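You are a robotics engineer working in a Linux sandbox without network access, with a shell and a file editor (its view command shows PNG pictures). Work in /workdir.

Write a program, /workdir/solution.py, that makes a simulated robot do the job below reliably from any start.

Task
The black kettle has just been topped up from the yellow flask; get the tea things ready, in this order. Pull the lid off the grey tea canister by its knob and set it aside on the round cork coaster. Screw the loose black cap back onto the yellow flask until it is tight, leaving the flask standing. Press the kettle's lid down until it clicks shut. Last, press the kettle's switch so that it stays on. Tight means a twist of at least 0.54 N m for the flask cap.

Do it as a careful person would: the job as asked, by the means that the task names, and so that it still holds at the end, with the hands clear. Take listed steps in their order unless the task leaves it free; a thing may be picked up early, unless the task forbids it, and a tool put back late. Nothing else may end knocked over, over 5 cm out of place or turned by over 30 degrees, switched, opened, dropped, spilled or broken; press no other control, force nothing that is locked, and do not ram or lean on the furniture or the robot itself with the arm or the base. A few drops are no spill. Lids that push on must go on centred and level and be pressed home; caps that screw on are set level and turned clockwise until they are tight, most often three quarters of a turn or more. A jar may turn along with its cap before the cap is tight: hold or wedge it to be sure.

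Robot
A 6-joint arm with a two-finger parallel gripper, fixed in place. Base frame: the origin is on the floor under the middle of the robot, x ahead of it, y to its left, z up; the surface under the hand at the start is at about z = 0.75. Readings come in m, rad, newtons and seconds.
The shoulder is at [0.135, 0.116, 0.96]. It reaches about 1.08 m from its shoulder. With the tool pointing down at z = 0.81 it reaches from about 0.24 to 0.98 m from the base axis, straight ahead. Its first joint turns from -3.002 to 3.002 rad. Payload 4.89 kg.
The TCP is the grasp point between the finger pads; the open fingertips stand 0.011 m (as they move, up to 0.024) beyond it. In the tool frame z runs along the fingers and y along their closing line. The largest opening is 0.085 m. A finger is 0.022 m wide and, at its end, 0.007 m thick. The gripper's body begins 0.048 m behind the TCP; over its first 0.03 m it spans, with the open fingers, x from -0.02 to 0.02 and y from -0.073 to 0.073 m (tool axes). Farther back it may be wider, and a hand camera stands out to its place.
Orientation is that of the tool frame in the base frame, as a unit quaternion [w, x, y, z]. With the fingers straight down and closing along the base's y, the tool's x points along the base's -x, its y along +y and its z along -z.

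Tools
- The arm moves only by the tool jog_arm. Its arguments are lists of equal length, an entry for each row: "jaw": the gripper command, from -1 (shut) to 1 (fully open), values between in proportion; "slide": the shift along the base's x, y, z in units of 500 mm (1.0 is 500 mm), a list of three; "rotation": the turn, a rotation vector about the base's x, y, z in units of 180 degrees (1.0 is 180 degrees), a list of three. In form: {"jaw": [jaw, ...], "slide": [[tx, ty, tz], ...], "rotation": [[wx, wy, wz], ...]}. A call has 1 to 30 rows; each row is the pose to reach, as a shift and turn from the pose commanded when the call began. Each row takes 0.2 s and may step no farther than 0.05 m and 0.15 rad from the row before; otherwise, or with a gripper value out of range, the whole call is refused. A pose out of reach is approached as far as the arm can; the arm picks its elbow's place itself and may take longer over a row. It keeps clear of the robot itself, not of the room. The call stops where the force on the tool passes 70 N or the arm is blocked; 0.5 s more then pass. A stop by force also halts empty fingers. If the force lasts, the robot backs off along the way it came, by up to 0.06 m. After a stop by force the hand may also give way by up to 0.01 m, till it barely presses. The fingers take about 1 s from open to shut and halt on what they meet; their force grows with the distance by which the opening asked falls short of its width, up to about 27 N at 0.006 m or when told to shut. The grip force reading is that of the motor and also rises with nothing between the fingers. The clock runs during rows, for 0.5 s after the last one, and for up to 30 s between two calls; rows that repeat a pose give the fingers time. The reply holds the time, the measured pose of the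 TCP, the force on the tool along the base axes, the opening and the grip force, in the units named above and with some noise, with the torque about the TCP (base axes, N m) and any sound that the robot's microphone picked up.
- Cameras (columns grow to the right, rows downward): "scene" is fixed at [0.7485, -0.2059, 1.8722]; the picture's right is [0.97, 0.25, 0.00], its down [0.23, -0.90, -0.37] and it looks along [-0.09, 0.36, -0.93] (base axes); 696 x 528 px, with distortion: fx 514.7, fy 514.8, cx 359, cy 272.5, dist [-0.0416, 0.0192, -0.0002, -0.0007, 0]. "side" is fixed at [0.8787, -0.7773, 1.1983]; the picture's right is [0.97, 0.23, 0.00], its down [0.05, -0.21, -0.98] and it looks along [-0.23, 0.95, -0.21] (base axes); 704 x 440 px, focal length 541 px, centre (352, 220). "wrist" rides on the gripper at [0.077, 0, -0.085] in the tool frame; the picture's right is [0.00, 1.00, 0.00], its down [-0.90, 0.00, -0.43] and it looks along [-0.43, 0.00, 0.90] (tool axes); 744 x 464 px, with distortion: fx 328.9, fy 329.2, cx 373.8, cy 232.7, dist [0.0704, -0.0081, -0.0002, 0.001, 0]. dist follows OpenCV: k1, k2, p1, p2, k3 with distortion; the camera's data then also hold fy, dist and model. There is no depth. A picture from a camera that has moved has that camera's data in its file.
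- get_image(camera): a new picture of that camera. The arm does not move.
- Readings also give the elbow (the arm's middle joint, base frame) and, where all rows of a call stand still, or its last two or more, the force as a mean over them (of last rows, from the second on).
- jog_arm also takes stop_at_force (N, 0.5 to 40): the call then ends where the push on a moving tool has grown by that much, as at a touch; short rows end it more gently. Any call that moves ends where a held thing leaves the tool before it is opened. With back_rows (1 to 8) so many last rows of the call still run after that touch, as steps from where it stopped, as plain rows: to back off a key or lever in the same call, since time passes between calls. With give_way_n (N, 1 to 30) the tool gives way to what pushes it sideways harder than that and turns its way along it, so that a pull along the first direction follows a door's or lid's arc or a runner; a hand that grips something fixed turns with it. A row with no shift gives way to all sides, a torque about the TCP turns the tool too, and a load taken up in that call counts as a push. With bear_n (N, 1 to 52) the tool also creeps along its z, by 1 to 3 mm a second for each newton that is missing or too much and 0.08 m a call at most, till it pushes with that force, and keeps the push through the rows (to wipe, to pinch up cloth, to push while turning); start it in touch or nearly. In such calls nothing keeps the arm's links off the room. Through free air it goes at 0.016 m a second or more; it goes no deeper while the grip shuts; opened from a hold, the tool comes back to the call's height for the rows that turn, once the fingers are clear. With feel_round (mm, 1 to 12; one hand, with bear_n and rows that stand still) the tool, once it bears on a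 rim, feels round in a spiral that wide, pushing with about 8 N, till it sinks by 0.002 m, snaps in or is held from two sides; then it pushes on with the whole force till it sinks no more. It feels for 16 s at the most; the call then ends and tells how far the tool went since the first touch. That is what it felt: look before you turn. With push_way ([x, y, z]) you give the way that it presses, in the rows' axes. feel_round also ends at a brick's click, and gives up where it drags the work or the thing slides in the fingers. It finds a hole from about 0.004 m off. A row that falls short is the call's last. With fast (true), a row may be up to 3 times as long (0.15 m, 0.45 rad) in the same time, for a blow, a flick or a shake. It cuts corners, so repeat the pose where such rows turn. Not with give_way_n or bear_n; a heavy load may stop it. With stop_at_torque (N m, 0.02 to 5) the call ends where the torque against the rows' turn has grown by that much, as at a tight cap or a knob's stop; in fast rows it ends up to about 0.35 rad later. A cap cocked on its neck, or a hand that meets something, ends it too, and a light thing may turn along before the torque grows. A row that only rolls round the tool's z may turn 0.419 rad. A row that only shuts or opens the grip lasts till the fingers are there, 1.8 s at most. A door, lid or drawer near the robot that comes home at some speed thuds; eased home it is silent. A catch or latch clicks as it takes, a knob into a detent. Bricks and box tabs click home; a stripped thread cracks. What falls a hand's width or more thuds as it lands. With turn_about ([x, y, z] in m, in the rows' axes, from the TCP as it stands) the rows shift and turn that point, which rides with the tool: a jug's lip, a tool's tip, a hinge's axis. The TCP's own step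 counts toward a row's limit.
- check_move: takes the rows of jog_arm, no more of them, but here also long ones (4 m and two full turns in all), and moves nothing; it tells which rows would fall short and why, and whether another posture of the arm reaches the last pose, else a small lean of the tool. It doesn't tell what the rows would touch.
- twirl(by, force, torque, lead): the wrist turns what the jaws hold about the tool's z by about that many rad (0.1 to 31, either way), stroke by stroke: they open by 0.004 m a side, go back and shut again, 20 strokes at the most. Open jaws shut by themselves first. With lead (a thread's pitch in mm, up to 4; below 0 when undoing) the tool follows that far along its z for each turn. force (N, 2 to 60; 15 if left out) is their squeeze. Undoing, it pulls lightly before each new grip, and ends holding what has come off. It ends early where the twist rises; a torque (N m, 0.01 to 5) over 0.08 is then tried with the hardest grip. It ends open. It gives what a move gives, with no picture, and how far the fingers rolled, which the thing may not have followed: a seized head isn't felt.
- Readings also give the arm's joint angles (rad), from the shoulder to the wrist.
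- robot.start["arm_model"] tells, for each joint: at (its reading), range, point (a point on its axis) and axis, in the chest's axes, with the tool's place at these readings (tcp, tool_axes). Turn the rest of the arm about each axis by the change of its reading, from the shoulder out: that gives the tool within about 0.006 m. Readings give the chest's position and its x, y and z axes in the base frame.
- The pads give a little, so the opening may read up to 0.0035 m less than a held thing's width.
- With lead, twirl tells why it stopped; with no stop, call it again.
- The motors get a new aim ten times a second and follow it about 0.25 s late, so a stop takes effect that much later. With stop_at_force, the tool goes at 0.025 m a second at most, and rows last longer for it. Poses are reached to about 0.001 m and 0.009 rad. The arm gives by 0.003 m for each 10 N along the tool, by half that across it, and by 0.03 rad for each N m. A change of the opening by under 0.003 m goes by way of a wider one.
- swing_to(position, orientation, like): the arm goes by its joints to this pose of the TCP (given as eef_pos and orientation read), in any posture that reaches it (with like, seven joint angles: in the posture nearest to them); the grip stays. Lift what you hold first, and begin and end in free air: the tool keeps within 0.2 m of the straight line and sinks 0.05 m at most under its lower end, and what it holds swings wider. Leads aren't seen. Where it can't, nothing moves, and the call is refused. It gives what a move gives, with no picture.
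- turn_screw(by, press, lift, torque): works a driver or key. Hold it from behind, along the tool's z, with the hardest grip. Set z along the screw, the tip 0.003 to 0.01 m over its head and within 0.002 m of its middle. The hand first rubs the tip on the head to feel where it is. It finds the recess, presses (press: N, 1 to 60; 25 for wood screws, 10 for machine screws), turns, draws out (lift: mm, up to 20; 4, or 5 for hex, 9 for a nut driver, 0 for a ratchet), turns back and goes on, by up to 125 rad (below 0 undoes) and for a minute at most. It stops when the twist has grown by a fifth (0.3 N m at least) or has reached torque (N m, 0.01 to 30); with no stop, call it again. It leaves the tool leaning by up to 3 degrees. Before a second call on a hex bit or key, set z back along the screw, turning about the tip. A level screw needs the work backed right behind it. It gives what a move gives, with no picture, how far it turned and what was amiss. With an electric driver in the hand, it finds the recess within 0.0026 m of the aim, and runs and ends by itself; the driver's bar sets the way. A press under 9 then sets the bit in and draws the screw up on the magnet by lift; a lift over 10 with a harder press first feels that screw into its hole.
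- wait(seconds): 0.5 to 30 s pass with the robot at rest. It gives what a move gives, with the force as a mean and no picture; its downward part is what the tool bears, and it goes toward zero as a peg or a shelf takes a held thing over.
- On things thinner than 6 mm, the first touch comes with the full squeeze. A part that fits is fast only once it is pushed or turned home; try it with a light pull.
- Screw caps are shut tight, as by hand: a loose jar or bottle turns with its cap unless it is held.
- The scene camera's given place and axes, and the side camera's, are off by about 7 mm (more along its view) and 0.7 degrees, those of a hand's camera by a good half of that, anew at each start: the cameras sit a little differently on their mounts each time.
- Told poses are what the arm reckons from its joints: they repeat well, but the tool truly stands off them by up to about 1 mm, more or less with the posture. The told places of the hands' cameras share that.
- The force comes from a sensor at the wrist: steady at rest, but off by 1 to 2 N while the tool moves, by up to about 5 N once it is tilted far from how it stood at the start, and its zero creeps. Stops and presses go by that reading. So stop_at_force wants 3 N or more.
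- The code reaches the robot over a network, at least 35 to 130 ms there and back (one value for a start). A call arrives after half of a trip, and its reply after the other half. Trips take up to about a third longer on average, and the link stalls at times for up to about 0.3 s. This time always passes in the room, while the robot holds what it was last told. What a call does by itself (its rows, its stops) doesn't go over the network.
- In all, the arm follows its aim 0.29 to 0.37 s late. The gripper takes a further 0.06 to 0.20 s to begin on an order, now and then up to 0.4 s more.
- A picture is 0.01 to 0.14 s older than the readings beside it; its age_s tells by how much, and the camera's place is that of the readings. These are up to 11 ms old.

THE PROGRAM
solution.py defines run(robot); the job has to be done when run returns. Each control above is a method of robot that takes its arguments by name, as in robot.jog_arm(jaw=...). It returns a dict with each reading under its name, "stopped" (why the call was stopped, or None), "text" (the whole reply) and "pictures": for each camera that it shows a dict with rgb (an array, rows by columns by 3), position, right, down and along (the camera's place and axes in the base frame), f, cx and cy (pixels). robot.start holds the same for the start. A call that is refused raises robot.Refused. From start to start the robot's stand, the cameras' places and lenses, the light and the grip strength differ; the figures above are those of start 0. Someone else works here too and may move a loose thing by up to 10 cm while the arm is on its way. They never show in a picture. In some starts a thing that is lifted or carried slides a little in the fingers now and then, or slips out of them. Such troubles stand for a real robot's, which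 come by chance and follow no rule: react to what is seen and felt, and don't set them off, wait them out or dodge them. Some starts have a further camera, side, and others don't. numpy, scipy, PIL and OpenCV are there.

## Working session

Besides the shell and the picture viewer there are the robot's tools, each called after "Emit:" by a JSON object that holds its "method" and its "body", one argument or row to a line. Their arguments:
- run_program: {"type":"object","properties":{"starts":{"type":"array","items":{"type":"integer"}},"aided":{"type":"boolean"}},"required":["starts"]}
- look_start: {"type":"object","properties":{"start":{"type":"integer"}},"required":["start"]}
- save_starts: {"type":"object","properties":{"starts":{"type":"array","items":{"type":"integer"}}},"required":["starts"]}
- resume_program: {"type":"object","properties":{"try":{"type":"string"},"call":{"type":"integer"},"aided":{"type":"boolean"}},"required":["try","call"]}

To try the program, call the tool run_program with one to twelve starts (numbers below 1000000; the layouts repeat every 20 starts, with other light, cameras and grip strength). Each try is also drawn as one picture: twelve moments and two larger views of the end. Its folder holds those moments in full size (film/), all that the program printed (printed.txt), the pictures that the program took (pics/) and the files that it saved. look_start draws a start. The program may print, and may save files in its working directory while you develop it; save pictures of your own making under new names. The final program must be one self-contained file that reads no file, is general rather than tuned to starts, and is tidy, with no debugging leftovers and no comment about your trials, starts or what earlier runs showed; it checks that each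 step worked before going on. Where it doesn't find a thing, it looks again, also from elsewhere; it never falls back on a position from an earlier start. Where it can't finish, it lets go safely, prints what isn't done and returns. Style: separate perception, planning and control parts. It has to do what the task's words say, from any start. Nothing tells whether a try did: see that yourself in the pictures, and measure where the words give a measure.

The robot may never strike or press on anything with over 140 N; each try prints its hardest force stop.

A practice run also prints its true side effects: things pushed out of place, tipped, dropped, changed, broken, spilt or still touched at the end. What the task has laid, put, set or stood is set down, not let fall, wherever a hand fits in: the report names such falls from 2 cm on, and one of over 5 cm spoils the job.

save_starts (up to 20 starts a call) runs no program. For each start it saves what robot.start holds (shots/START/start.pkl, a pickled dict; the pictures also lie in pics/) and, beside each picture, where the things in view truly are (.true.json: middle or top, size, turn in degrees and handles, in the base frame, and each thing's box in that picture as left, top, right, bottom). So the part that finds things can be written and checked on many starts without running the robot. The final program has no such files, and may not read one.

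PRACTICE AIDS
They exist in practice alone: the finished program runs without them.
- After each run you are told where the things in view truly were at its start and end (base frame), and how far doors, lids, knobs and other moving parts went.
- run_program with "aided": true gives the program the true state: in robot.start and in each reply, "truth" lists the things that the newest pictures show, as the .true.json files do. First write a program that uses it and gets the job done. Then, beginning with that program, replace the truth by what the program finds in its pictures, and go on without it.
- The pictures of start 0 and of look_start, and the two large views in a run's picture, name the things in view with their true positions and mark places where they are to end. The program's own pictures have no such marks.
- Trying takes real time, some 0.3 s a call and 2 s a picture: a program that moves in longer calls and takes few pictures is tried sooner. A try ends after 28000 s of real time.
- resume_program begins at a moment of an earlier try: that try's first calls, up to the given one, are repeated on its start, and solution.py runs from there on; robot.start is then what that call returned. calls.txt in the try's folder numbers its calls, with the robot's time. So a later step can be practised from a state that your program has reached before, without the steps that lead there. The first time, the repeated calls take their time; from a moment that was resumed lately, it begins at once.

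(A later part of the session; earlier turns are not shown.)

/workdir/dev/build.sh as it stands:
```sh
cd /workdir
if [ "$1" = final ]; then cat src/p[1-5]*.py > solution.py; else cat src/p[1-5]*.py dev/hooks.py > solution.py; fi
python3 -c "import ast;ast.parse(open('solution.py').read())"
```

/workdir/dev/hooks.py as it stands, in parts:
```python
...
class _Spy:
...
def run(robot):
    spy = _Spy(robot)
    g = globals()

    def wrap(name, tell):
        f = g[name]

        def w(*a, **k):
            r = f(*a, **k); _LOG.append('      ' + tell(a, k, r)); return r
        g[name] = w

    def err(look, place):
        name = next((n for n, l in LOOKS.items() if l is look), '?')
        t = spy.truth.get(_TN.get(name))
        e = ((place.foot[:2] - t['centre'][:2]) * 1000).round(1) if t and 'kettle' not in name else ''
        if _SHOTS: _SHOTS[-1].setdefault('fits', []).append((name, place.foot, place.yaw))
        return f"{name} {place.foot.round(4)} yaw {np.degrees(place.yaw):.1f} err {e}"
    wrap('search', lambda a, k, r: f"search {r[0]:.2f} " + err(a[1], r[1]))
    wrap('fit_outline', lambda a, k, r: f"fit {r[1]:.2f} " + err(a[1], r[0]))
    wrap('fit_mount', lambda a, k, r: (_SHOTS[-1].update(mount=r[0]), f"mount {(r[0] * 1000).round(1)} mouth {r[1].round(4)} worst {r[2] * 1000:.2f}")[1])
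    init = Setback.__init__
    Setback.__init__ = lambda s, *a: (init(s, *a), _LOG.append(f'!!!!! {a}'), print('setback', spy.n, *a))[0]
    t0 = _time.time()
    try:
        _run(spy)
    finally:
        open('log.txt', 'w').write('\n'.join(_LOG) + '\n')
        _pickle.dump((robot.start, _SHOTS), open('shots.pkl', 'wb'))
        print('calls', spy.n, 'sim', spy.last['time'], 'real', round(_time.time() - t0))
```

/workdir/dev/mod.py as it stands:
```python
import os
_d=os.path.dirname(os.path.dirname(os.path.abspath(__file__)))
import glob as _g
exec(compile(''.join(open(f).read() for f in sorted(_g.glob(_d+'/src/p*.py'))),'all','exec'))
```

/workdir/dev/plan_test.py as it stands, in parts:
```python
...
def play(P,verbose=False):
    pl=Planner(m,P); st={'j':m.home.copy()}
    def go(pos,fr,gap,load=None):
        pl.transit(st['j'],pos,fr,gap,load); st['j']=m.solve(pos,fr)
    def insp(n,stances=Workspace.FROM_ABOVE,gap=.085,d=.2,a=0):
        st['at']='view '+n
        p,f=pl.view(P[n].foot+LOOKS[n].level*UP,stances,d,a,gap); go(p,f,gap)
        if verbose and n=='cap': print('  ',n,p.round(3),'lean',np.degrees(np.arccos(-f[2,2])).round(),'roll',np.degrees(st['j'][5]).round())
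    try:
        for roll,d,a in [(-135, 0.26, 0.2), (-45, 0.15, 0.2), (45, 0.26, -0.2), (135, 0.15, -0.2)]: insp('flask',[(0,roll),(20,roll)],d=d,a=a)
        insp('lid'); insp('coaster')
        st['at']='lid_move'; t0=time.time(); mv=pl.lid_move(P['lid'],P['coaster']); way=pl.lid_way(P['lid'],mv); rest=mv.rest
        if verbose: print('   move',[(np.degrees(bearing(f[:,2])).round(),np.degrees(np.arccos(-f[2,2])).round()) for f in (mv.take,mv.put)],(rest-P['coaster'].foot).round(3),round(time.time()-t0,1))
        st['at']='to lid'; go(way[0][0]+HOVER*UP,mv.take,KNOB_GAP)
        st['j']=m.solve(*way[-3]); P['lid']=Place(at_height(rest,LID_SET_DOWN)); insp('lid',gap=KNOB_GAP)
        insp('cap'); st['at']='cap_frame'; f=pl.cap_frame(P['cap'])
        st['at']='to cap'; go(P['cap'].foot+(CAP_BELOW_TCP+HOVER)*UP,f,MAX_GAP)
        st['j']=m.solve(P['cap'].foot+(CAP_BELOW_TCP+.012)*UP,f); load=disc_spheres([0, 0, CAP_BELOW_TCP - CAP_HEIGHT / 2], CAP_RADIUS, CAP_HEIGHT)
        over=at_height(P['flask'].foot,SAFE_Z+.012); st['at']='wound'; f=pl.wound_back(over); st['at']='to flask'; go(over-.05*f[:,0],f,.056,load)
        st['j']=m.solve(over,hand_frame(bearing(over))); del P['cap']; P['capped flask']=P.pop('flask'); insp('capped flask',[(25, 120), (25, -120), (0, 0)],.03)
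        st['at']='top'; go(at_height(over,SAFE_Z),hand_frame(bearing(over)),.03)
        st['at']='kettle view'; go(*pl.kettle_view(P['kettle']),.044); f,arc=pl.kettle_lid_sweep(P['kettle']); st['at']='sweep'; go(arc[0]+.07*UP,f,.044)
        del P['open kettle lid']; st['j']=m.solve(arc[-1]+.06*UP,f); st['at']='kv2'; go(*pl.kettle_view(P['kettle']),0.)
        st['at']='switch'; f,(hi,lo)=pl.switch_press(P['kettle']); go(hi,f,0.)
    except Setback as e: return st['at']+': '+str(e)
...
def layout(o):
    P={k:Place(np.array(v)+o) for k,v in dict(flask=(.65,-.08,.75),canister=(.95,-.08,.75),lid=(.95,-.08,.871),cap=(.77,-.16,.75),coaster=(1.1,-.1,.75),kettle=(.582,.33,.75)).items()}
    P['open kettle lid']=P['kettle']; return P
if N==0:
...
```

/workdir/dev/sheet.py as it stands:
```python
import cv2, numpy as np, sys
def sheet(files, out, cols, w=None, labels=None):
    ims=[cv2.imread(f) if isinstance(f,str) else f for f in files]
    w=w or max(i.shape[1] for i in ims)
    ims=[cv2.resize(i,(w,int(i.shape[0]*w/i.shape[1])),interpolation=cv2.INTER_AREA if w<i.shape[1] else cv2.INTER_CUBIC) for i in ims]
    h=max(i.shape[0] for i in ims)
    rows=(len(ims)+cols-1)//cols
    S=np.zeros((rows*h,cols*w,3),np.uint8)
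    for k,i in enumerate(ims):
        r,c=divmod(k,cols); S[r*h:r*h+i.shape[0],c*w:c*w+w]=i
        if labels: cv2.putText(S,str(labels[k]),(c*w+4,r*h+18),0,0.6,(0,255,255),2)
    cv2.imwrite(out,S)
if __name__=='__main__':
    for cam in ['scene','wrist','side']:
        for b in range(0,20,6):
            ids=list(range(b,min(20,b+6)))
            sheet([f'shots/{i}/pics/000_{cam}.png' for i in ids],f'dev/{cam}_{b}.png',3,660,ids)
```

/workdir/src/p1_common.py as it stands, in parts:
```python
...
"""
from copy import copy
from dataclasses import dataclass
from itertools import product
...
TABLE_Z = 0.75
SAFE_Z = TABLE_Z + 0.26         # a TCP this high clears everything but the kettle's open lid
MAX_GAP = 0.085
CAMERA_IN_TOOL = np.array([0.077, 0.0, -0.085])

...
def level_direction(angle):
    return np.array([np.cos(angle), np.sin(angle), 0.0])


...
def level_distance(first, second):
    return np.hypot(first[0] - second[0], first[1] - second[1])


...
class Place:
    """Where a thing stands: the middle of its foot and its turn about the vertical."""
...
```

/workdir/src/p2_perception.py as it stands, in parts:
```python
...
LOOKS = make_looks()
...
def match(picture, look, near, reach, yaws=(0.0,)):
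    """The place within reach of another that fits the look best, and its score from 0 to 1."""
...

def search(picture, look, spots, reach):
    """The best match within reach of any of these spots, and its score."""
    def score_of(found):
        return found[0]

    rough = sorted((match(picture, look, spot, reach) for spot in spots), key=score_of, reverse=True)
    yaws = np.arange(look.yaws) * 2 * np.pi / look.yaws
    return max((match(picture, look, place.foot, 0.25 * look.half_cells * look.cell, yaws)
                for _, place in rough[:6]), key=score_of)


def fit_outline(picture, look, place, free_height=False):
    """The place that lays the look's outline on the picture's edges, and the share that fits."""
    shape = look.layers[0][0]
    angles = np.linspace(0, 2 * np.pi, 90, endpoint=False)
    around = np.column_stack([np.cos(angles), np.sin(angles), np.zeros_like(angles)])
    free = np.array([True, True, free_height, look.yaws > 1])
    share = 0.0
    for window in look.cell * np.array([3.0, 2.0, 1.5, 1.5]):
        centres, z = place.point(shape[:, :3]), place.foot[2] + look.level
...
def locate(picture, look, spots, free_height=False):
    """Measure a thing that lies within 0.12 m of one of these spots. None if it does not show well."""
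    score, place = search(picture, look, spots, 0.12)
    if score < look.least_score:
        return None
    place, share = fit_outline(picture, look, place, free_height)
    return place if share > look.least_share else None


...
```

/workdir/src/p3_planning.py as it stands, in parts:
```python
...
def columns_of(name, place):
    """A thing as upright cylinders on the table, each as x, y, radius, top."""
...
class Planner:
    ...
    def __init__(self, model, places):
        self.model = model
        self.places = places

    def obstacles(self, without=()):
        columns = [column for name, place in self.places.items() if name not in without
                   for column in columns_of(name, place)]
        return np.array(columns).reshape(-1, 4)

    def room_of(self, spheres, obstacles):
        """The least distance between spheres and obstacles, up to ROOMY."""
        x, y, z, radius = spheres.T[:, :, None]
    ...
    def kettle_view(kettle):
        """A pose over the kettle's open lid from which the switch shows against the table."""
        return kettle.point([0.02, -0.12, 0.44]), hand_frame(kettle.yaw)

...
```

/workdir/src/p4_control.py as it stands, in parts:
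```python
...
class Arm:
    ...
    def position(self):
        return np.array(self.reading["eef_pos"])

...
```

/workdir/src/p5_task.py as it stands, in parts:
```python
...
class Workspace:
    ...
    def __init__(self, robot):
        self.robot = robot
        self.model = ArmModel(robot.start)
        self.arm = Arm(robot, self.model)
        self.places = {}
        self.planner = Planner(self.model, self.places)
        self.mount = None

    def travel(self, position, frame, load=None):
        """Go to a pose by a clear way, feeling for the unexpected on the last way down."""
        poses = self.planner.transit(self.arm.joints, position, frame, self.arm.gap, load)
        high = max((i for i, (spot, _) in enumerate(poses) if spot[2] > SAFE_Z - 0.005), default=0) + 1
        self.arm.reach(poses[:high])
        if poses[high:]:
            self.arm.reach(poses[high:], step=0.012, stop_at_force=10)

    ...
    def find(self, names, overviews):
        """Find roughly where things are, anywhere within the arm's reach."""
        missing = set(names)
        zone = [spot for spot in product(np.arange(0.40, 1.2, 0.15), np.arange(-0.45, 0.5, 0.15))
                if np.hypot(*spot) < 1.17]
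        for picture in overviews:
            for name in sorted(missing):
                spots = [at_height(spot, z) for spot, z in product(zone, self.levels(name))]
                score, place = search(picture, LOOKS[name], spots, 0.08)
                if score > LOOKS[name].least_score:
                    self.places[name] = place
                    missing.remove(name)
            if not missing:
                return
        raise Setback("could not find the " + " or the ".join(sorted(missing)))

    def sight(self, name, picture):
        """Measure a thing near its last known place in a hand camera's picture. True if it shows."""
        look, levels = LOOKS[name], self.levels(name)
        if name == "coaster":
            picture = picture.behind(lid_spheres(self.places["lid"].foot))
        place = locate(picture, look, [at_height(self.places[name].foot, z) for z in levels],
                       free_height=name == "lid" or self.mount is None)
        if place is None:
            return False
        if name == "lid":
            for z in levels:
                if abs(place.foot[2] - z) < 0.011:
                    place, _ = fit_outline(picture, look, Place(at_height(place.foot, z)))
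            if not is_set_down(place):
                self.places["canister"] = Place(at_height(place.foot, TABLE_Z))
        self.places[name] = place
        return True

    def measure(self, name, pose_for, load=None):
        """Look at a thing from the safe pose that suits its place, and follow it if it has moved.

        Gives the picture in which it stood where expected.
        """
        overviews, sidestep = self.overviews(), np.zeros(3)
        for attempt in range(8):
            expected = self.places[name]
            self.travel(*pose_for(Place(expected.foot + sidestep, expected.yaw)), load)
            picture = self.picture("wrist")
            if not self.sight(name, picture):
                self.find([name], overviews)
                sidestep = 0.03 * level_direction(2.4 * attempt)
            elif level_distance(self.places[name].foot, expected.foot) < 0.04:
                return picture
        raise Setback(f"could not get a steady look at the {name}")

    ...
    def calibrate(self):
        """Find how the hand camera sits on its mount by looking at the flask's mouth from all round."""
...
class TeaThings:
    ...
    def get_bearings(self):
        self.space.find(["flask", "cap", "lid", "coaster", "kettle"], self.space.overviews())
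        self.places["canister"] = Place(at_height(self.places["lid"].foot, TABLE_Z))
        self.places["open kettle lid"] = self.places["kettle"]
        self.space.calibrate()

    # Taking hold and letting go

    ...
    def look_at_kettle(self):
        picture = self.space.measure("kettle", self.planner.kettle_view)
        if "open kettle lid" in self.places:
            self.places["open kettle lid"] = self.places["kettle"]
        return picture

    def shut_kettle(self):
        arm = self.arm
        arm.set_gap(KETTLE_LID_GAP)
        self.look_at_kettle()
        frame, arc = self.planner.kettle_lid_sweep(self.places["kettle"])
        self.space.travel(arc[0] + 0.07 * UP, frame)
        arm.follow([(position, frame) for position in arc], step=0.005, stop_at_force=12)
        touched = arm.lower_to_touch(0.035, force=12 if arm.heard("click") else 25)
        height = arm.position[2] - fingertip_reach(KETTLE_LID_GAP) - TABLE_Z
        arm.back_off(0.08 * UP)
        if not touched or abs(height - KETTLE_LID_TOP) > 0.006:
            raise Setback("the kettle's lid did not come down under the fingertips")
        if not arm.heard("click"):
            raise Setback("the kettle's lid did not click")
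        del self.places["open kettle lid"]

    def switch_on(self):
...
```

```bash
cd /workdir && cp -r src dev/src_backup_a && python3 - <<'EOF'
import re
p='src/p2_perception.py'; s=open(p).read()
old=s[s.index('def search('):s.index('def fit_outline(')]
new='''def search(picture, look, spots, reach):
    """The good matches within reach of these spots, best first, each as a score and a place."""
    def ranked(matches):
        return sorted(matches, key=lambda found: -found[0])

    rough = ranked(match(picture, look, spot, reach) for spot in spots)
    yaws = np.arange(look.yaws) * 2 * np.pi / look.yaws
    fine = ranked(match(picture, look, place.foot, 0.25 * look.half_cells * look.cell, yaws)
                  for _, place in rough[:8])
    return [(score, place) for score, place in fine
            if score > look.least_score and np.hypot(*place.foot[:2]) > STAND_RADIUS]


'''
s=s.replace(old,new)
s=s.replace('''    score, place = search(picture, look, spots, 0.12)
    if score < look.least_score:
        return None
    place, share = fit_outline(picture, look, place, free_height)
''','''    matches = search(picture, look, spots, 0.12)
    if not matches:
        return None
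    place, share = fit_outline(picture, look, matches[0][1], free_height)
''')
open(p,'w').write(s)
p='src/p1_common.py'; s=open(p).read()
s=s.replace('''MAX_GAP = 0.085
''','''STAND_RADIUS = 0.39             # what shows this near the base axis is the robot's own stand
MAX_GAP = 0.085
''')
s=s.replace('from copy import copy\n','from collections import defaultdict\nfrom copy import copy\n')
open(p,'w').write(s)
p='src/p5_task.py'; s=open(p).read()
s=s.replace('''        self.mount = None

''','''        self.mount = None
        self.doubts = defaultdict(list)     # for each thing, the spots where a close look has not shown it

''',1)
s=s.replace('''                score, place = search(picture, LOOKS[name], spots, 0.08)
                if score > LOOKS[name].least_score:
                    self.places[name] = place
                    missing.remove(name)
''','''                matches = search(picture, LOOKS[name], spots, 0.08)
                if matches:
                    _, self.places[name] = max(matches, key=lambda found: found[0] * self.trust(name, found[1]))
                    missing.remove(name)
''')
s=s.replace('''    def sight(self, name, picture):''','''    def trust(self, name, place):
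        return 0.75 ** sum(level_distance(place.foot, spot) < 0.06 for spot in self.doubts[name])

    def sight(self, name, picture):''')
s=s.replace('''free_height=name == "lid" or self.mount is None)''','''free_height=name == "lid" or (name == "flask" and self.mount is None))''')
s=s.replace('''        self.places[name] = place
        return True

    def measure''','''        self.places[name] = place
        self.doubts[name].clear()
        return True

    def measure''')
s=s.replace('''        for attempt in range(8):
            expected = self.places[name]
            self.travel(*pose_for(Place(expected.foot + sidestep, expected.yaw)), load)
            picture = self.picture("wrist")
            if not self.sight(name, picture):
                self.find([name], overviews)
                sidestep = 0.03 * level_direction(2.4 * attempt)
            elif level_distance(self.places[name].foot, expected.foot) < 0.04:
                return picture
''','''        for _ in range(8):
            if self.doubts[name]:
                self.find([name], overviews)
                sidestep = 0.03 * level_direction(2.4 * len(self.doubts[name]))
            expected = self.places[name]
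            self.doubts[name].append(expected.foot)
            self.travel(*pose_for(Place(expected.foot + sidestep, expected.yaw)), load)
            picture = self.picture("wrist")
            if self.sight(name, picture) and level_distance(self.places[name].foot, expected.foot) < 0.04:
                return picture
''')
s=s.replace('''        self.places["open kettle lid"] = self.places["kettle"]
        self.space.calibrate()
''','''        self.places["open kettle lid"] = self.places["kettle"]
        self.look_at_kettle()
        self.space.calibrate()
''')
open(p,'w').write(s)
p='dev/hooks.py'; s=open(p).read()
s=s.replace('''lambda a, k, r: f"search {r[0]:.2f} " + err(a[1], r[1]))''','''lambda a, k, r: f"search {r[0][0]:.2f} " + err(a[1], r[0][1]) if r else 'search none ' + next(n for n, l in LOOKS.items() if l is a[1]))''')
open(p,'w').write(s)
EOF
grep -n "search(" dev/inject.py dev/build_inject.py; cat dev/inject.py; cat dev/build_inject.py
```

```text
# ---- rehearsal of mishaps (never in the final program) ----
_CASES = __CASES__
_hook_run = run


def run(robot):
    key = tuple(np.round(robot.start['pictures']['scene']['position'], 3))
    case = min(_CASES, key=lambda c: np.linalg.norm(np.subtract(c[0], key)))[1]
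    print('case', case)
    state = {'done': False, 'job': None}
    init = TeaThings.__init__
    TeaThings.__init__ = lambda s, r: (init(s, r), state.update(job=s))[0]
    if case[0] == 'slip':
        _, what, cond = case
        jog = _Spy.jog_arm

        def jog_arm(s, **k):
            job = state['job']; g = job.grasp
            if state['done'] or g is None or (g.width < 0.03) != (what == 'lid'):
                return jog(s, **k)
            for i, sl in enumerate(k['slide']):
                p = job.arm.position + 0.5 * np.array(sl)
                up, far = p[2] - g.position[2], level_distance(p, g.position)
                if eval(cond):
                    state['done'] = True
                    jog(s, **{a: (b[:i + 1] if a in ('jaw', 'slide', 'rotation') else b) for a, b in k.items()})
                    z = dict(slide=[[0, 0, 0]], rotation=[[0, 0, 0]])
                    jog(s, jaw=[min(1, 2 * (g.width + 0.012) / MAX_GAP - 1)], **z)
                    r = jog(s, jaw=[-1], **z)
                    r['stopped'] = 'stopped in row 3: the held thing left the tool; x'
                    return r
            return jog(s, **k)
        _Spy.jog_arm = jog_arm
    elif case[0] == 'moved':
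        _, what, offset, until, nth = case
        sight, bearings = Workspace.sight, TeaThings.get_bearings

        def get_bearings(s):
            bearings(s)
            for n in [what] + {'lid': ['canister'], 'kettle': ['open kettle lid']}.get(what, []):
                s.places[n] = Place(s.places[n].foot + [*offset, 0], s.places[n].yaw)
            state['fake'] = True
        TeaThings.get_bearings = get_bearings
        Workspace.sight = lambda s, n, p: True if n == what and state.get('fake') else sight(s, n, p)
        cls = next(c for c in (TeaThings, Workspace, Arm) if hasattr(c, until))
        f = getattr(cls, until)

        def trigger(s, *a, **k):
            state['n'] = state.get('n', 0) + 1
            if state['n'] == nth:
                state['fake'] = False; _LOG.append('!!!!! MOVED NOW')
            return f(s, *a, **k)
        setattr(cls, until, trigger)
    elif case[0] == 'roll':
        cf = Planner.cap_frame
        Planner.cap_frame = lambda s, cap: cf(s, cap) @ rotation([0, 0, np.radians(case[1])])
    elif case[0] == 'unwound':
        wb = Planner.wound_back
        Planner.wound_back = lambda s, p: wb(s, p) @ rotation([0, 0, case[1]])
    _hook_run(robot)
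import sys,pickle,glob,subprocess
cases=eval(sys.argv[1])
out=[]
for n,c in cases.items():
    st=pickle.load(open(f'/workdir/shots/{n}/start.pkl','rb'))
    out.append(([float(x) for x in st['pictures']['scene']['position']],c))
subprocess.run('sh /workdir/dev/build.sh',shell=True)
open('/workdir/solution.py','a').write(open('/workdir/dev/inject.py').read().replace('__CASES__',repr(out)))
```

```bash
cd /workdir && python3 - <<'EOF'
p='src/p3_planning.py'; s=open(p).read()
s=s.replace('''        self.places = places

    def obstacles(self, without=()):
        columns = [column for name, place in self.places.items() if name not in without
                   for column in columns_of(name, place)]
''','''        self.places = places
        self.kettle_open = True

    def obstacles(self, without=()):
        columns = [column for name, place in self.places.items() if name not in without
                   for column in columns_of(name, place)]
        if self.kettle_open and "kettle" in self.places:
            columns += columns_of("open kettle lid", self.places["kettle"])
''')
open(p,'w').write(s)
p='src/p5_task.py'; s=open(p).read()
s=s.replace('''        self.places["open kettle lid"] = self.places["kettle"]
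        self.look_at_kettle()
''','''        self.look_at_kettle()
''')
s=s.replace('''        picture = self.space.measure("kettle", self.planner.kettle_view)
        if "open kettle lid" in self.places:
            self.places["open kettle lid"] = self.places["kettle"]
        return picture
''','''        return self.space.measure("kettle", self.planner.kettle_view)
''')
s=s.replace('''        del self.places["open kettle lid"]
''','''        self.planner.kettle_open = False
''')
open(p,'w').write(s)
p='dev/inject.py'; s=open(p).read()
s=s.replace("{'lid': ['canister'], 'kettle': ['open kettle lid']}","{'lid': ['canister']}")
s=s.replace('''    elif case[0] == 'roll':''','''    elif case[0] == 'false':
        g = globals(); srch = g['search']

        def fake(picture, look, spots, reach):
            r = srch(picture, look, spots, reach)
            if look is LOOKS[case[1]] and len(spots) > 5 and picture.position[2] > 1.5:
                r = [(1.1 * (r[0][0] if r else 1), Place(np.array([*case[2], TABLE_Z]), case[3]))] + r
            return r
        g['search'] = fake
    elif case[0] == 'roll':''')
open(p,'w').write(s)
p='dev/plan_test.py'; s=open(p).read()
s=s.replace("del P['open kettle lid'];","pl.kettle_open=False;").replace("P['open kettle lid']=P['kettle']; return P","return P")
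s=s.replace("    try:\n        for roll","    try:\n        st['at']='kv0'; go(*pl.kettle_view(P['kettle']),.085)\n        for roll")
open(p,'w').write(s)
EOF
grep -n "open kettle" src/*.py; python3 dev/plan_test.py 0 0
python3 dev/build_inject.py "{23:('none',), 25:('false','kettle',(1.06,0.28),0.5), 54:('false','kettle',(0.78,0.36),1.0), 69:('false','cap',(0.41,0.09),0.0), 34:('false','cap',(0.99,-0.55),0.0)}"
```

```text
src/p3_planning.py:172:              "open kettle lid": [((0.062, y), 0.026, 0.34) for y in (-0.045, -0.015, 0.015, 0.045)]}
src/p3_planning.py:193:            columns += columns_of("open kettle lid", self.places["kettle"])
   move [(np.float64(25.0), np.float64(44.0)), (np.float64(25.0), np.float64(44.0))] [ 0.01  -0.007  0.006] 3.4
   cap [ 0.699 -0.136  1.01 ] lean 25.0 roll 152.0
[0, 0, 0] None 4.3
   move [(np.float64(25.0), np.float64(22.0)), (np.float64(25.0), np.float64(22.0))] [-0.009 -0.008  0.006] 0.9
   cap [ 0.65  -0.135  1.01 ] lean 25.0 roll 150.0
[-0.05, 0, 0] None 1.7
   move [(np.float64(24.0), np.float64(22.0)), (np.float64(24.0), np.float64(22.0))] [-0.009 -0.008  0.006] 0.9
   cap [ 0.6   -0.134  1.01 ] lean 25.0 roll 149.0
[-0.1, 0, 0] None 1.7
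   move [(np.float64(-39.0), np.float64(22.0)), (np.float64(-39.0), np.float64(22.0))] [-0.006  0.01   0.006] 0.8
   cap [ 0.602 -0.179  1.01 ] lean 25.0 roll 149.0
[-0.1, -0.05, 0] None 1.8
[]
```

Emit:
{"method": "run_program", "body": {
  "starts": [23,25,54,69,34],
  "aided": true
}}

```text
start 23: the program ran to its end; ended at 199 s after 90 calls; force stops 0; side effects: none; picture: runs/030_start23/film.png
truly, at the start (base frame, m): canister middle [0.9, -0.08, 0.817], turned -90.0 degrees; yellow flask middle [0.6, -0.08, 0.856], turned -90.0 degrees; kettle lid middle [0.585, 0.331, 1.022], turned to 82.0 degrees (shut 0.0, open 82.0); kettle switch middle [0.587, 0.233, 0.788], turned to 0.0 degrees (shut 0.0, open 14.0); mug middle [0.48, 0.09, 0.797], turned -70.0 degrees
truly, at the end (base frame, m): canister middle [0.9, -0.08, 0.817], turned -90.0 degrees; yellow flask middle [0.6, -0.08, 0.856], turned -89.0 degrees; kettle lid middle [0.536, 0.331, 0.965], turned to -0.0 degrees (shut 0.0, open 82.0); kettle switch middle [0.587, 0.234, 0.779], turned to 14.0 degrees (shut 0.0, open 14.0); flask cap middle [0.6, -0.08, 0.954], turned 10.0 degrees; kettle middle [0.563, 0.33, 0.864], turned 0.0 degrees; mug middle [0.48, 0.09, 0.797], turned -70.0 degrees; kettle base plug middle [0.73, 0.488, 0.9], turned 0.0 degrees; teaspoon middle [0.6, 0.17, 0.757], turned 2.0 degrees; kettle base middle [0.532, 0.33, 0.761], turned 0.0 degrees
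truly, parts that move: kettle lid turns from 0 (shut) to 82 (open) degrees: 82 at the start, -0 to 82 on the way, -0 at the end; kettle switch turns from 0 (shut) to 14 (open) degrees: 0 at the start, 0 to 14 on the way, 14 at the end; middle desk drawer slides from 0 (shut) to 290 (open) mm: 0 at the start, 0 to 0 on the way, 0 at the end; surface cleaner bottle trigger turns from 0 (shut) to 20 (open) degrees: -0 at the start, -0 to -0 on the way, -0 at the end
case ('none',)
The tea things are ready.
calls 90 sim 198.5 real 125

start 25: the program ran to its end; ended at 209 s after 93 calls; force stops 0; side effects: none; picture: runs/030_start25/film.png
truly, at the start (base frame, m): canister middle [0.85, -0.08, 0.817], turned -90.0 degrees; yellow flask middle [0.55, -0.08, 0.856], turned -90.0 degrees; kettle lid middle [0.535, 0.331, 1.022], turned to 82.0 degrees (shut 0.0, open 82.0); kettle switch middle [0.537, 0.233, 0.788], turned to 0.0 degrees (shut 0.0, open 14.0)
truly, at the end (base frame, m): canister middle [0.85, -0.08, 0.817], turned -90.0 degrees; yellow flask middle [0.55, -0.081, 0.856], turned -88.0 degrees; kettle lid middle [0.486, 0.331, 0.965], turned to -0.0 degrees (shut 0.0, open 82.0); kettle switch middle [0.537, 0.234, 0.779], turned to 14.0 degrees (shut 0.0, open 14.0); flask cap middle [0.55, -0.081, 0.954], turned 9.0 degrees; kettle middle [0.513, 0.33, 0.864], turned 0.0 degrees; mug middle [0.43, 0.09, 0.797], turned -70.0 degrees; kettle base plug middle [0.68, 0.488, 0.9], turned 0.0 degrees; teaspoon middle [0.55, 0.17, 0.757], turned 2.0 degrees; kettle base middle [0.482, 0.33, 0.761], turned 0.0 degrees
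truly, parts that move: kettle lid turns from 0 (shut) to 82 (open) degrees: 82 at the start, -0 to 82 on the way, -0 at the end; kettle switch turns from 0 (shut) to 14 (open) degrees: 0 at the start, 0 to 14 on the way, 14 at the end; surface cleaner bottle trigger turns from 0 (shut) to 20 (open) degrees: -0 at the start, -0 to -0 on the way, -0 at the end
case ('false', 'kettle', (1.06, 0.28), 0.5)
setback 1 a pose is out of reach
The tea things are ready.
calls 93 sim 209.1 real 144

start 54: the program ran to its end; ended at 212 s after 94 calls; force stops 0; side effects: none; picture: runs/030_start54/film.png
truly, at the start (base frame, m): canister middle [0.9, -0.08, 0.817], turned -90.0 degrees; yellow flask middle [0.6, -0.08, 0.856], turned -90.0 degrees; kettle lid middle [0.585, 0.331, 1.022], turned to 82.0 degrees (shut 0.0, open 82.0); kettle switch middle [0.587, 0.233, 0.788], turned to 0.0 degrees (shut 0.0, open 14.0); mug middle [0.48, 0.09, 0.797], turned -70.0 degrees; kettle middle [0.563, 0.33, 0.864], turned 0.0 degrees; teaspoon middle [0.6, 0.17, 0.757], turned 2.0 degrees
truly, at the end (base frame, m): canister middle [0.9, -0.08, 0.817], turned -90.0 degrees; yellow flask middle [0.599, -0.082, 0.856], turned -92.0 degrees; kettle lid middle [0.536, 0.331, 0.965], turned to -0.0 degrees (shut 0.0, open 82.0); kettle switch middle [0.587, 0.234, 0.779], turned to 14.0 degrees (shut 0.0, open 14.0); flask cap middle [0.599, -0.082, 0.954], turned 8.0 degrees; kettle middle [0.564, 0.33, 0.864], turned 0.0 degrees; mug middle [0.48, 0.09, 0.797], turned -70.0 degrees; kettle base plug middle [0.73, 0.488, 0.9], turned 0.0 degrees; teaspoon middle [0.6, 0.17, 0.757], turned 2.0 degrees; kettle base middle [0.532, 0.33, 0.761],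 turned 0.0 degrees
truly, parts that move: kettle lid turns from 0 (shut) to 82 (open) degrees: 82 at the start, -0 to 82 on the way, -0 at the end; kettle switch turns from 0 (shut) to 14 (open) degrees: 0 at the start, 0 to 14 on the way, 14 at the end; left desk drawer slides from 0 (shut) to 290 (open) mm: 0 at the start, 0 to 0 on the way, 0 at the end; middle desk drawer slides from 0 (shut) to 290 (open) mm: 0 at the start, 0 to 0 on the way, 0 at the end
case ('false', 'kettle', (0.78, 0.36), 1.0)
setback 1 a pose is out of reach
The tea things are ready.
calls 94 sim 212.3 real 133

start 69: the program ran to its end; ended at 224 s after 103 calls; force stops 0; side effects: none; picture: runs/030_start69/film.png
truly, at the start (base frame, m): canister middle [0.85, -0.08, 0.817], turned -90.0 degrees; yellow flask middle [0.55, -0.08, 0.856], turned -90.0 degrees; kettle lid middle [0.535, 0.33, 1.022], turned to 82.0 degrees (shut 0.0, open 82.0); kettle switch middle [0.538, 0.233, 0.788], turned to 0.0 degrees (shut 0.0, open 14.0); kettle middle [0.514, 0.33, 0.864], turned 0.0 degrees; mug middle [0.43, 0.09, 0.797], turned -70.0 degrees
truly, at the end (base frame, m): canister middle [0.85, -0.08, 0.817], turned -90.0 degrees; yellow flask middle [0.551, -0.08, 0.856], turned -88.0 degrees; kettle lid middle [0.486, 0.33, 0.965], turned to -0.0 degrees (shut 0.0, open 82.0); kettle switch middle [0.537, 0.234, 0.779], turned to 14.0 degrees (shut 0.0, open 14.0); flask cap middle [0.551, -0.08, 0.954], turned 10.0 degrees; kettle middle [0.514, 0.33, 0.864], turned 0.0 degrees; mug middle [0.43, 0.09, 0.797], turned -70.0 degrees; kettle base plug middle [0.68, 0.488, 0.9], turned 0.0 degrees; teaspoon middle [0.55, 0.17, 0.757], turned 2.0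 degrees; kettle base middle [0.482, 0.33, 0.761], turned 0.0 degrees
truly, parts that move: kettle lid turns from 0 (shut) to 82 (open) degrees: 82 at the start, -0 to 82 on the way, -0 at the end; kettle switch turns from 0 (shut) to 14 (open) degrees: 0 at the start, 0 to 14 on the way, 14 at the end; surface cleaner bottle trigger turns from 0 (shut) to 20 (open) degrees: -0 at the start, -0 to -0 on the way, -0 at the end
case ('false', 'cap', (0.41, 0.09), 0.0)
The tea things are ready.
calls 103 sim 223.3 real 137

start 34: the program ran to its end; ended at 206 s after 96 calls; force stops 0; side effects: none; picture: runs/030_start34/film.png
truly, at the start (base frame, m): canister middle [0.9, -0.08, 0.817], turned -90.0 degrees; yellow flask middle [0.6, -0.08, 0.856], turned -90.0 degrees; kettle lid middle [0.585, 0.33, 1.022], turned to 82.0 degrees (shut 0.0, open 82.0); kettle switch middle [0.588, 0.233, 0.788], turned to 0.0 degrees (shut 0.0, open 14.0); kettle middle [0.564, 0.33, 0.864], turned 0.0 degrees
truly, at the end (base frame, m): canister middle [0.9, -0.08, 0.817], turned -90.0 degrees; yellow flask middle [0.6, -0.081, 0.856], turned -88.0 degrees; kettle lid middle [0.536, 0.33, 0.965], turned to -0.0 degrees (shut 0.0, open 82.0); kettle switch middle [0.587, 0.234, 0.779], turned to 14.0 degrees (shut 0.0, open 14.0); flask cap middle [0.6, -0.081, 0.954], turned 14.0 degrees; kettle middle [0.564, 0.33, 0.864], turned 0.0 degrees; mug middle [0.48, 0.09, 0.797], turned -70.0 degrees; kettle base plug middle [0.73, 0.488, 0.9], turned 0.0 degrees; teaspoon middle [0.6, 0.17, 0.757], turned 2.0 degrees; kettle base middle [0.532, 0.33, 0.761], turned 0.0 degrees
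truly, parts that move: kettle lid turns from 0 (shut) to 82 (open) degrees: 82 at the start, -0 to 82 on the way, -0 at the end; kettle switch turns from 0 (shut) to 14 (open) degrees: 0 at the start, 0 to 14 on the way, 14 at the end; left desk drawer slides from 0 (shut) to 290 (open) mm: 0 at the start, 0 to 0 on the way, 0 at the end
case ('false', 'cap', (0.99, -0.55), 0.0)
The tea things are ready.
calls 96 sim 205.5 real 132
```

```bash
cd /workdir && for s in 25 54; do echo == $s; head -32 runs/030_start$s/log.txt | cut -c1-130; done; for s in 69 34; do echo == $s; grep -n "cap" runs/030_start$s/log.txt | grep -E "search|fit" | head -12 | cut -c1-130; done
```

```text
== 25
  1 picture scene
      search 0.83 cap [ 0.66  -0.164  0.75 ] yaw 0.0 err 
      search 0.83 coaster [ 0.994 -0.104  0.75 ] yaw 0.0 err 
      search 0.86 flask [ 0.541 -0.087  0.75 ] yaw 0.0 err [-9. -7.]
      search 0.40 kettle [1.06 0.28 0.75] yaw 28.6 err 
      search 0.95 lid [ 0.8455 -0.0855  0.871 ] yaw 0.0 err 
!!!!! ('a pose is out of reach',)
  2 t7 withdraw/let_go/set_gap n1 p[0.487, -0.2776, 1.2005] F[-0.2, 0.4, -0.2] M[-0.06, -0.03, -0.01] g0.0852  
  3 picture scene
      search 0.84 cap [ 0.66  -0.164  0.75 ] yaw 0.0 err 
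      search 0.83 coaster [ 0.994 -0.104  0.75 ] yaw 0.0 err 
      search 0.87 flask [ 0.541 -0.087  0.75 ] yaw 0.0 err [-9. -7.]
      search 0.40 kettle [1.06 0.28 0.75] yaw 28.6 err 
      search 0.95 lid [ 0.8455 -0.0855  0.871 ] yaw 0.0 err 
  4 picture scene
      search 0.40 kettle [1.06 0.28 0.75] yaw 28.6 err 
  5 t20 measure/travel/reach n15 p[0.4694, 0.2285, 1.1898] F[0.0, -0.6, -0.6] M[0.09, -0.02, -0.02] g0.0852  
  6 picture wrist
      search 0.39 kettle [0.472 0.316 0.75 ] yaw 18.0 err 
      fit 0.45 kettle [0.4773 0.3228 0.75  ] yaw 15.3 err 
  7 t25 measure/travel/reach n19 p[0.5858, -0.0608, 1.1197] F[-0.9, 0.7, -0.4] M[-0.11, -0.11, 0.0] g0.0852  
  8 picture wrist
      search 0.88 flask [ 0.5575 -0.0795  0.75  ] yaw 0.0 err [7.5 0.5]
      fit 1.00 flask [ 0.5575 -0.0794  0.7494] yaw 0.0 err [7.5 0.6]
  9 t29 measure/travel/reach n14 p[0.5986, -0.0851, 1.0159] F[-0.3, -0.2, 0.0] M[0.01, -0.05, -0.01] g0.0852  
 10 picture wrist
      search 0.85 flask [ 0.55   -0.0854  0.75  ] yaw 0.0 err [-0.  -5.4]
      fit 1.00 flask [ 0.5498 -0.0865  0.7508] yaw 0.0 err [-0.2 -6.5]
 11 t32 measure/travel/reach n14 p[0.5889, -0.0529, 1.1199] F[-0.5, 0.3, 0.1] M[-0.03, -0.08, -0.05] g0.0852  
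 12 picture wrist
      search 0.86 flask [ 0.5423 -0.079   0.75  ] yaw 0.0 err [-7.7  1. ]
      fit 1.00 flask [ 0.542  -0.079   0.7498] yaw 0.0 err [-8.  1.]
== 54
  1 picture scene
      search 0.89 cap [ 0.72  -0.158  0.75 ] yaw 0.0 err 
      search 0.86 coaster [ 1.048 -0.096  0.75 ] yaw 0.0 err 
      search 0.84 flask [ 0.5995 -0.081   0.75  ] yaw 0.0 err [-0.5 -1. ]
      search 0.64 kettle [0.78 0.36 0.75] yaw 57.3 err 
      search 0.97 lid [ 0.8995 -0.078   0.871 ] yaw 0.0 err 
!!!!! ('a pose is out of reach',)
  2 t6 withdraw/let_go/set_gap n1 p[0.566, 0.0823, 1.1722] F[0.3, 0.0, -0.3] M[-0.01, 0.03, 0.0] g0.0851  
  3 picture scene
      search 0.90 cap [ 0.72  -0.158  0.75 ] yaw 0.0 err 
      search 0.86 coaster [ 1.048 -0.096  0.75 ] yaw 0.0 err 
      search 0.84 flask [ 0.5995 -0.081   0.75  ] yaw 0.0 err [-0.5 -1. ]
      search 0.63 kettle [0.78 0.36 0.75] yaw 57.3 err 
      search 0.97 lid [ 0.8995 -0.078   0.871 ] yaw 0.0 err 
  4 picture scene
      search 0.63 kettle [0.78 0.36 0.75] yaw 57.3 err 
  5 t17 measure/travel/reach n5 p[0.5275, 0.2284, 1.1906] F[0.4, -0.5, -0.6] M[0.08, 0.04, -0.01] g0.0851  
  6 picture wrist
      search 0.37 kettle [0.53 0.32 0.75] yaw 6.0 err 
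      fit 0.50 kettle [0.5337 0.3344 0.75  ] yaw -0.9 err 
  7 t22 measure/travel/reach n19 p[0.6431, -0.0536, 1.1184] F[0.1, 0.1, -0.1] M[-0.02, 0.0, -0.01] g0.0851  
  8 picture wrist
      search 0.79 flask [ 0.5965 -0.0795  0.75  ] yaw 0.0 err [-3.5  0.5]
      fit 1.00 flask [ 0.5958 -0.0795  0.7461] yaw 0.0 err [-4.2  0.5]
  9 t26 measure/travel/reach n14 p[0.6372, -0.0847, 1.0131] F[0.6, 0.0, 0.3] M[-0.01, 0.08, -0.01] g0.0851  
 10 picture wrist
      search 0.84 flask [ 0.6003 -0.078   0.75  ] yaw 0.0 err [0.3 2. ]
      fit 1.00 flask [ 0.6004 -0.0764  0.7477] yaw 0.0 err [0.4 3.6]
 11 t30 measure/travel/reach n14 p[0.6379, -0.042, 1.1173] F[0.1, 0.1, -0.6] M[-0.02, 0.01, -0.01] g0.0851  
 12 picture wrist
      search 0.81 flask [ 0.6034 -0.0794  0.75  ] yaw 0.0 err [3.4 0.6]
      fit 1.00 flask [ 0.6035 -0.0806  0.7447] yaw 0.0 err [ 3.5 -0.6]
== 69
2:      search 0.99 cap [0.41 0.09 0.75] yaw 0.0 err 
83:      search 0.52 cap [0.442 0.088 0.75 ] yaw 0.0 err [-228.  248.]
84:      fit 0.44 cap [0.4394 0.0867 0.75  ] yaw 0.0 err [-230.6  246.7]
86:      search 0.99 cap [0.41 0.09 0.75] yaw 0.0 err [-260.  250.]
89:      search 0.87 cap [ 0.668 -0.158  0.75 ] yaw 0.0 err [-2.  2.]
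90:      fit 1.00 cap [ 0.67   -0.1591  0.75  ] yaw 0.0 err [-0.   0.9]
98:      search 0.85 cap [ 0.67   -0.1611  0.75  ] yaw 0.0 err [-0.  -1.1]
99:      fit 1.00 cap [ 0.6701 -0.1597  0.75  ] yaw 0.0 err [0.1 0.3]
116:      fit 0.82 cap [ 0.5496 -0.0798  0.9843] yaw 0.0 err [-0.4  0.2]
145:      search 0.75 capped flask [ 0.5509 -0.0794  0.75  ] yaw 0.0 err [-0.1  0.6]
146:      fit 1.00 capped flask [ 0.5499 -0.0794  0.75  ] yaw 0.0 err [-1.1  0.6]
== 34
2:      search 1.01 cap [ 0.99 -0.55  0.75] yaw 0.0 err 
74:      search none cap
76:      search 1.01 cap [ 0.99 -0.55  0.75] yaw 0.0 err [ 270. -390.]
79:      search 0.86 cap [ 0.72  -0.158  0.75 ] yaw 0.0 err [0. 2.]
80:      fit 1.00 cap [ 0.7206 -0.1591  0.75  ] yaw 0.0 err [0.6 0.9]
88:      search 0.85 cap [ 0.7206 -0.1611  0.75  ] yaw 0.0 err [ 0.6 -1.1]
89:      fit 1.00 cap [ 0.7205 -0.1597  0.75  ] yaw 0.0 err [0.5 0.3]
107:      fit 0.79 cap [ 0.6009 -0.0785  0.9854] yaw 0.0 err [0.9 0.5]
136:      search 0.78 capped flask [ 0.6002 -0.0794  0.75  ] yaw 0.0 err [0.2 0.6]
137:      fit 1.00 capped flask [ 0.5998 -0.0794  0.75  ] yaw 0.0 err [-0.2  0.6]
```

View /workdir/runs/030_start23/film.png

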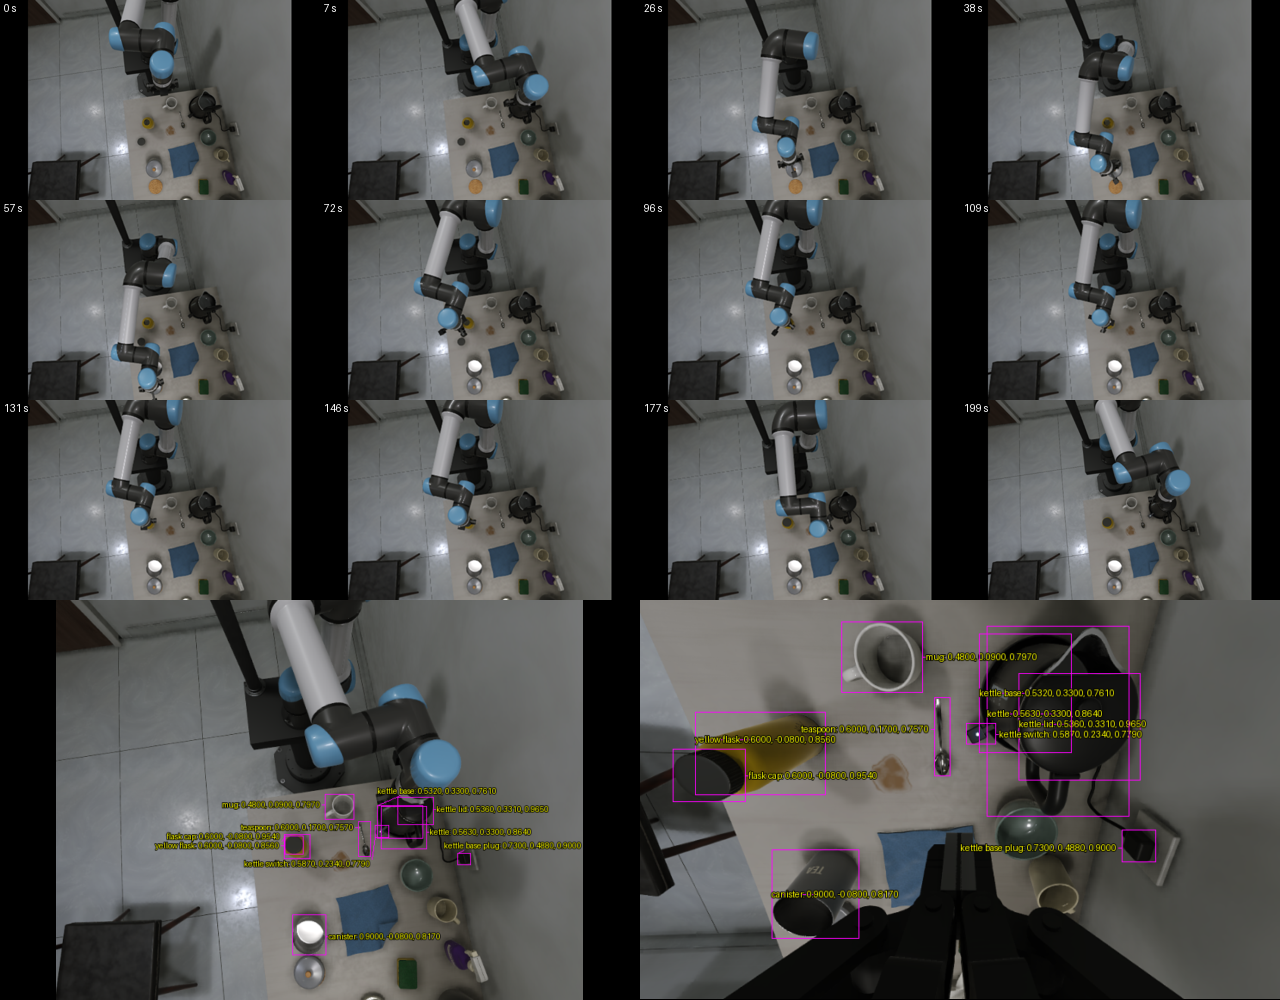

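```bash
cd /workdir && for d in runs/02[0-9]_start* runs/03*; do grep -h "fit .* kettle" $d/log.txt 2>/dev/null | sed 's/\[ */[/' | awk -v d=$(basename $d) 'BEGIN{printf "%s ",d}{for(i=1;i<=NF;i++) if($i=="yaw") y=$(i+1); printf " | %s %s %s y%s",$2,$4,$5,y}END{print ""}'; done; cat dev/view.py
```

```text
020_start14  | 0.51 [0.5334 0.3295 y-0.2 | 0.71 [0.5333 0.3286 y-0.1 | 0.74 [0.5335 0.3291 y-0.0
020_start15  | 0.51 [0.4805 0.2804 y-0.1 | 0.71 [0.4804 0.2797 y0.2 | 0.72 [0.4805 0.2799 y0.3
020_start16  | 0.52 [0.5311 0.3303 y-0.2 | 0.73 [0.5306 0.3298 y0.1 | 0.72 [0.5307 0.3304 y0.1
020_start17  | 0.52 [0.532 0.329 y-0.3 | 0.72 [0.533 0.3294 y-0.5 | 0.73 [0.5327 0.3293 y-0.4
020_start18  | 0.54 [0.5312 0.3308 y-0.4 | 0.71 [0.5317 0.3309 y-0.2 | 0.72 [0.5319 0.3309 y-0.3
020_start19  | 0.52 [0.5347 0.3302 y-0.3 | 0.70 [0.5344 0.3295 y0.0 | 0.72 [0.5341 0.3295 y-0.0
021_start0  | 0.52 [0.5816 0.3284 y-0.2 | 0.71 [0.5818 0.3285 y0.1 | 0.73 [0.5818 0.3285 y0.1
021_start1 
021_start2 
021_start3  | 0.58 [0.5314 0.331 y-0.2 | 0.71 [0.5319 0.3314 y-0.2 | 0.68 [0.5321 0.3313 y-0.1
021_start4  | 0.50 [0.5803 0.3303 y0.1 | 0.74 [0.5808 0.3299 y0.1 | 0.72 [0.5811 0.3301 y0.1
021_start5 
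022_start10  | 0.50 [0.4833 0.2798 y-0.5 | 0.71 [0.4834 0.2799 y0.1 | 0.71 [0.4831 0.2798 y0.0
022_start11  | 0.52 [0.5326 0.3319 y-0.3 | 0.71 [0.5323 0.3309 y0.0 | 0.72 [0.5326 0.3312 y-0.1
022_start12  | 0.48 [0.4827 0.3315 y-0.2 | 0.70 [0.4828 0.3318 y-0.1 | 0.72 [0.4828 0.3319 y-0.1
022_start5  | 0.49 [0.4824 0.33 y-0.2 | 0.68 [0.4828 0.3296 y-0.0 | 0.67 [0.4826 0.3299 y0.1
022_start6  | 0.49 [0.4829 0.2791 y-0.2 | 0.73 [0.4828 0.2777 y0.4 | 0.72 [0.4831 0.2784 y0.3
022_start7  | 0.51 [0.5317 0.3304 y-0.2 | 0.69 [0.5323 0.3309 y-0.2 | 0.69 [0.5323 0.3313 y-0.3
022_start8 
022_start9  | 0.53 [0.4817 0.33 y-0.2 | 0.69 [0.4823 0.3304 y0.1 | 0.70 [0.482 0.3304 y0.1
023_start0  | 0.54 [0.5819 0.3279 y-0.2 | 0.71 [0.5822 0.3282 y0.1 | 0.70 [0.582 0.3284 y0.1
023_start1  | 0.50 [0.4842 0.3297 y-0.4 | 0.71 [0.4845 0.3297 y-0.2 | 0.71 [0.4849 0.33 y-0.1
023_start4  | 0.45 [0.5784 0.3296 y279.3 | 0.60 [0.582 0.3303 y19.8 | 0.75 [0.5808 0.3298 y0.0 | 0.72 [0.5808 0.3298 y0.1
023_start8 
023_start9  | 0.55 [0.4816 0.33 y-0.1 | 0.70 [0.482 0.33 y0.1 | 0.69 [0.4825 0.3302 y0.2
024_start2  | 0.51 [0.4821 0.2796 y-0.0 | 0.72 [0.4824 0.2799 y0.3 | 0.72 [0.4822 0.2797 y0.2
024_start3 
024_start6 
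025_start20  | 0.49 [0.5828 0.3301 y-0.6 | 0.72 [0.5832 0.3297 y-0.2 | 0.71 [0.583 0.3299 y-0.1
025_start21  | 0.53 [0.4834 0.3304 y-0.2 | 0.74 [0.4829 0.3303 y0.3 | 0.72 [0.4825 0.3302 y0.3
025_start22  | 0.55 [0.4832 0.2815 y-0.6 | 0.71 [0.4837 0.2806 y-0.1 | 0.72 [0.4832 0.2803 y-0.2
025_start23 
025_start24  | 0.53 [0.5824 0.3301 y-0.3 | 0.75 [0.5824 0.33 y0.1 | 0.74 [0.582 0.33 y0.1
025_start25  | 0.49 [0.4831 0.33 y-0.8 | 0.72 [0.4827 0.3299 y-0.2 | 0.72 [0.4829 0.3301 y-0.2
025_start26  | 0.53 [0.4832 0.2826 y-0.3 | 0.70 [0.4836 0.2817 y-0.3 | 0.70 [0.4837 0.2822 y-0.3
025_start27  | 0.51 [0.5331 0.3304 y-0.5 | 0.72 [0.5334 0.3302 y-0.1 | 0.72 [0.5334 0.3303 y-0.1
025_start28  | 0.48 [0.5827 0.3296 y-0.4 | 0.71 [0.583 0.3297 y0.0 | 0.71 [0.5827 0.3296 y-0.0
025_start29  | 0.47 [0.4816 0.3307 y-0.2 | 0.71 [0.4816 0.3302 y0.1 | 0.70 [0.4816 0.3302 y-0.0
025_start30  | 0.53 [0.4828 0.279 y-0.2 | 0.73 [0.4823 0.2784 y0.0 | 0.75 [0.482 0.2786 y0.0
025_start31  | 0.54 [0.5307 0.329 y0.1 | 0.73 [0.531 0.3293 y0.2 | 0.72 [0.5311 0.3294 y0.2
030_start23  | 0.52 [0.5317 0.3335 y-0.6 | 0.50 [0.5336 0.334 y-0.6 | 0.71 [0.5337 0.3324 y-0.3 | 0.71 [0.5336 0.3326 y-0.3
030_start25  | 0.45 [0.4773 0.3228 y15.3 | 0.56 [0.4827 0.3304 y-0.3 | 0.72 [0.4828 0.3303 y-0.2 | 0.74 [0.4827 0.3303 y-0.2
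030_start34  | 0.49 [0.5329 0.3293 y-0.0 | 0.46 [0.5319 0.3308 y-0.3 | 0.70 [0.5318 0.3304 y0.0 | 0.68 [0.5319 0.3309 y-0.0
030_start54  | 0.50 [0.5337 0.3344 y-0.9 | 0.49 [0.5327 0.3306 y-0.7 | 0.69 [0.5323 0.3306 y-0.2 | 0.70 [0.5322 0.3306 y-0.3
030_start69  | 0.57 [0.4875 0.3266 y0.0 | 0.54 [0.4841 0.3302 y-0.2 | 0.74 [0.4838 0.3299 y-0.0 | 0.73 [0.4836 0.3297 y0.0
import sys,glob,cv2,numpy as np
sys.path.insert(0,'dev')
from sheet import sheet
# view.py run cols width [indices]
run=sorted(glob.glob(f'runs/{sys.argv[1]}*'))[-1]
f=sorted(glob.glob(run+'/pics/*.png')); f=[x for x in f if not x.split('/')[-1].startswith('000')]
if len(sys.argv)>4:
    sel=sys.argv[4:]
    f=[x for s in sel for x in f if x.split('/')[-1].startswith(s)]
ims=[(255*(cv2.imread(x)/255.)**0.7).astype(np.uint8) for x in f]
sheet(ims,'dev/a.png',int(sys.argv[2]),int(sys.argv[3]),[x.split('/')[-1][:-4] for x in f]); print(run,len(f))
```

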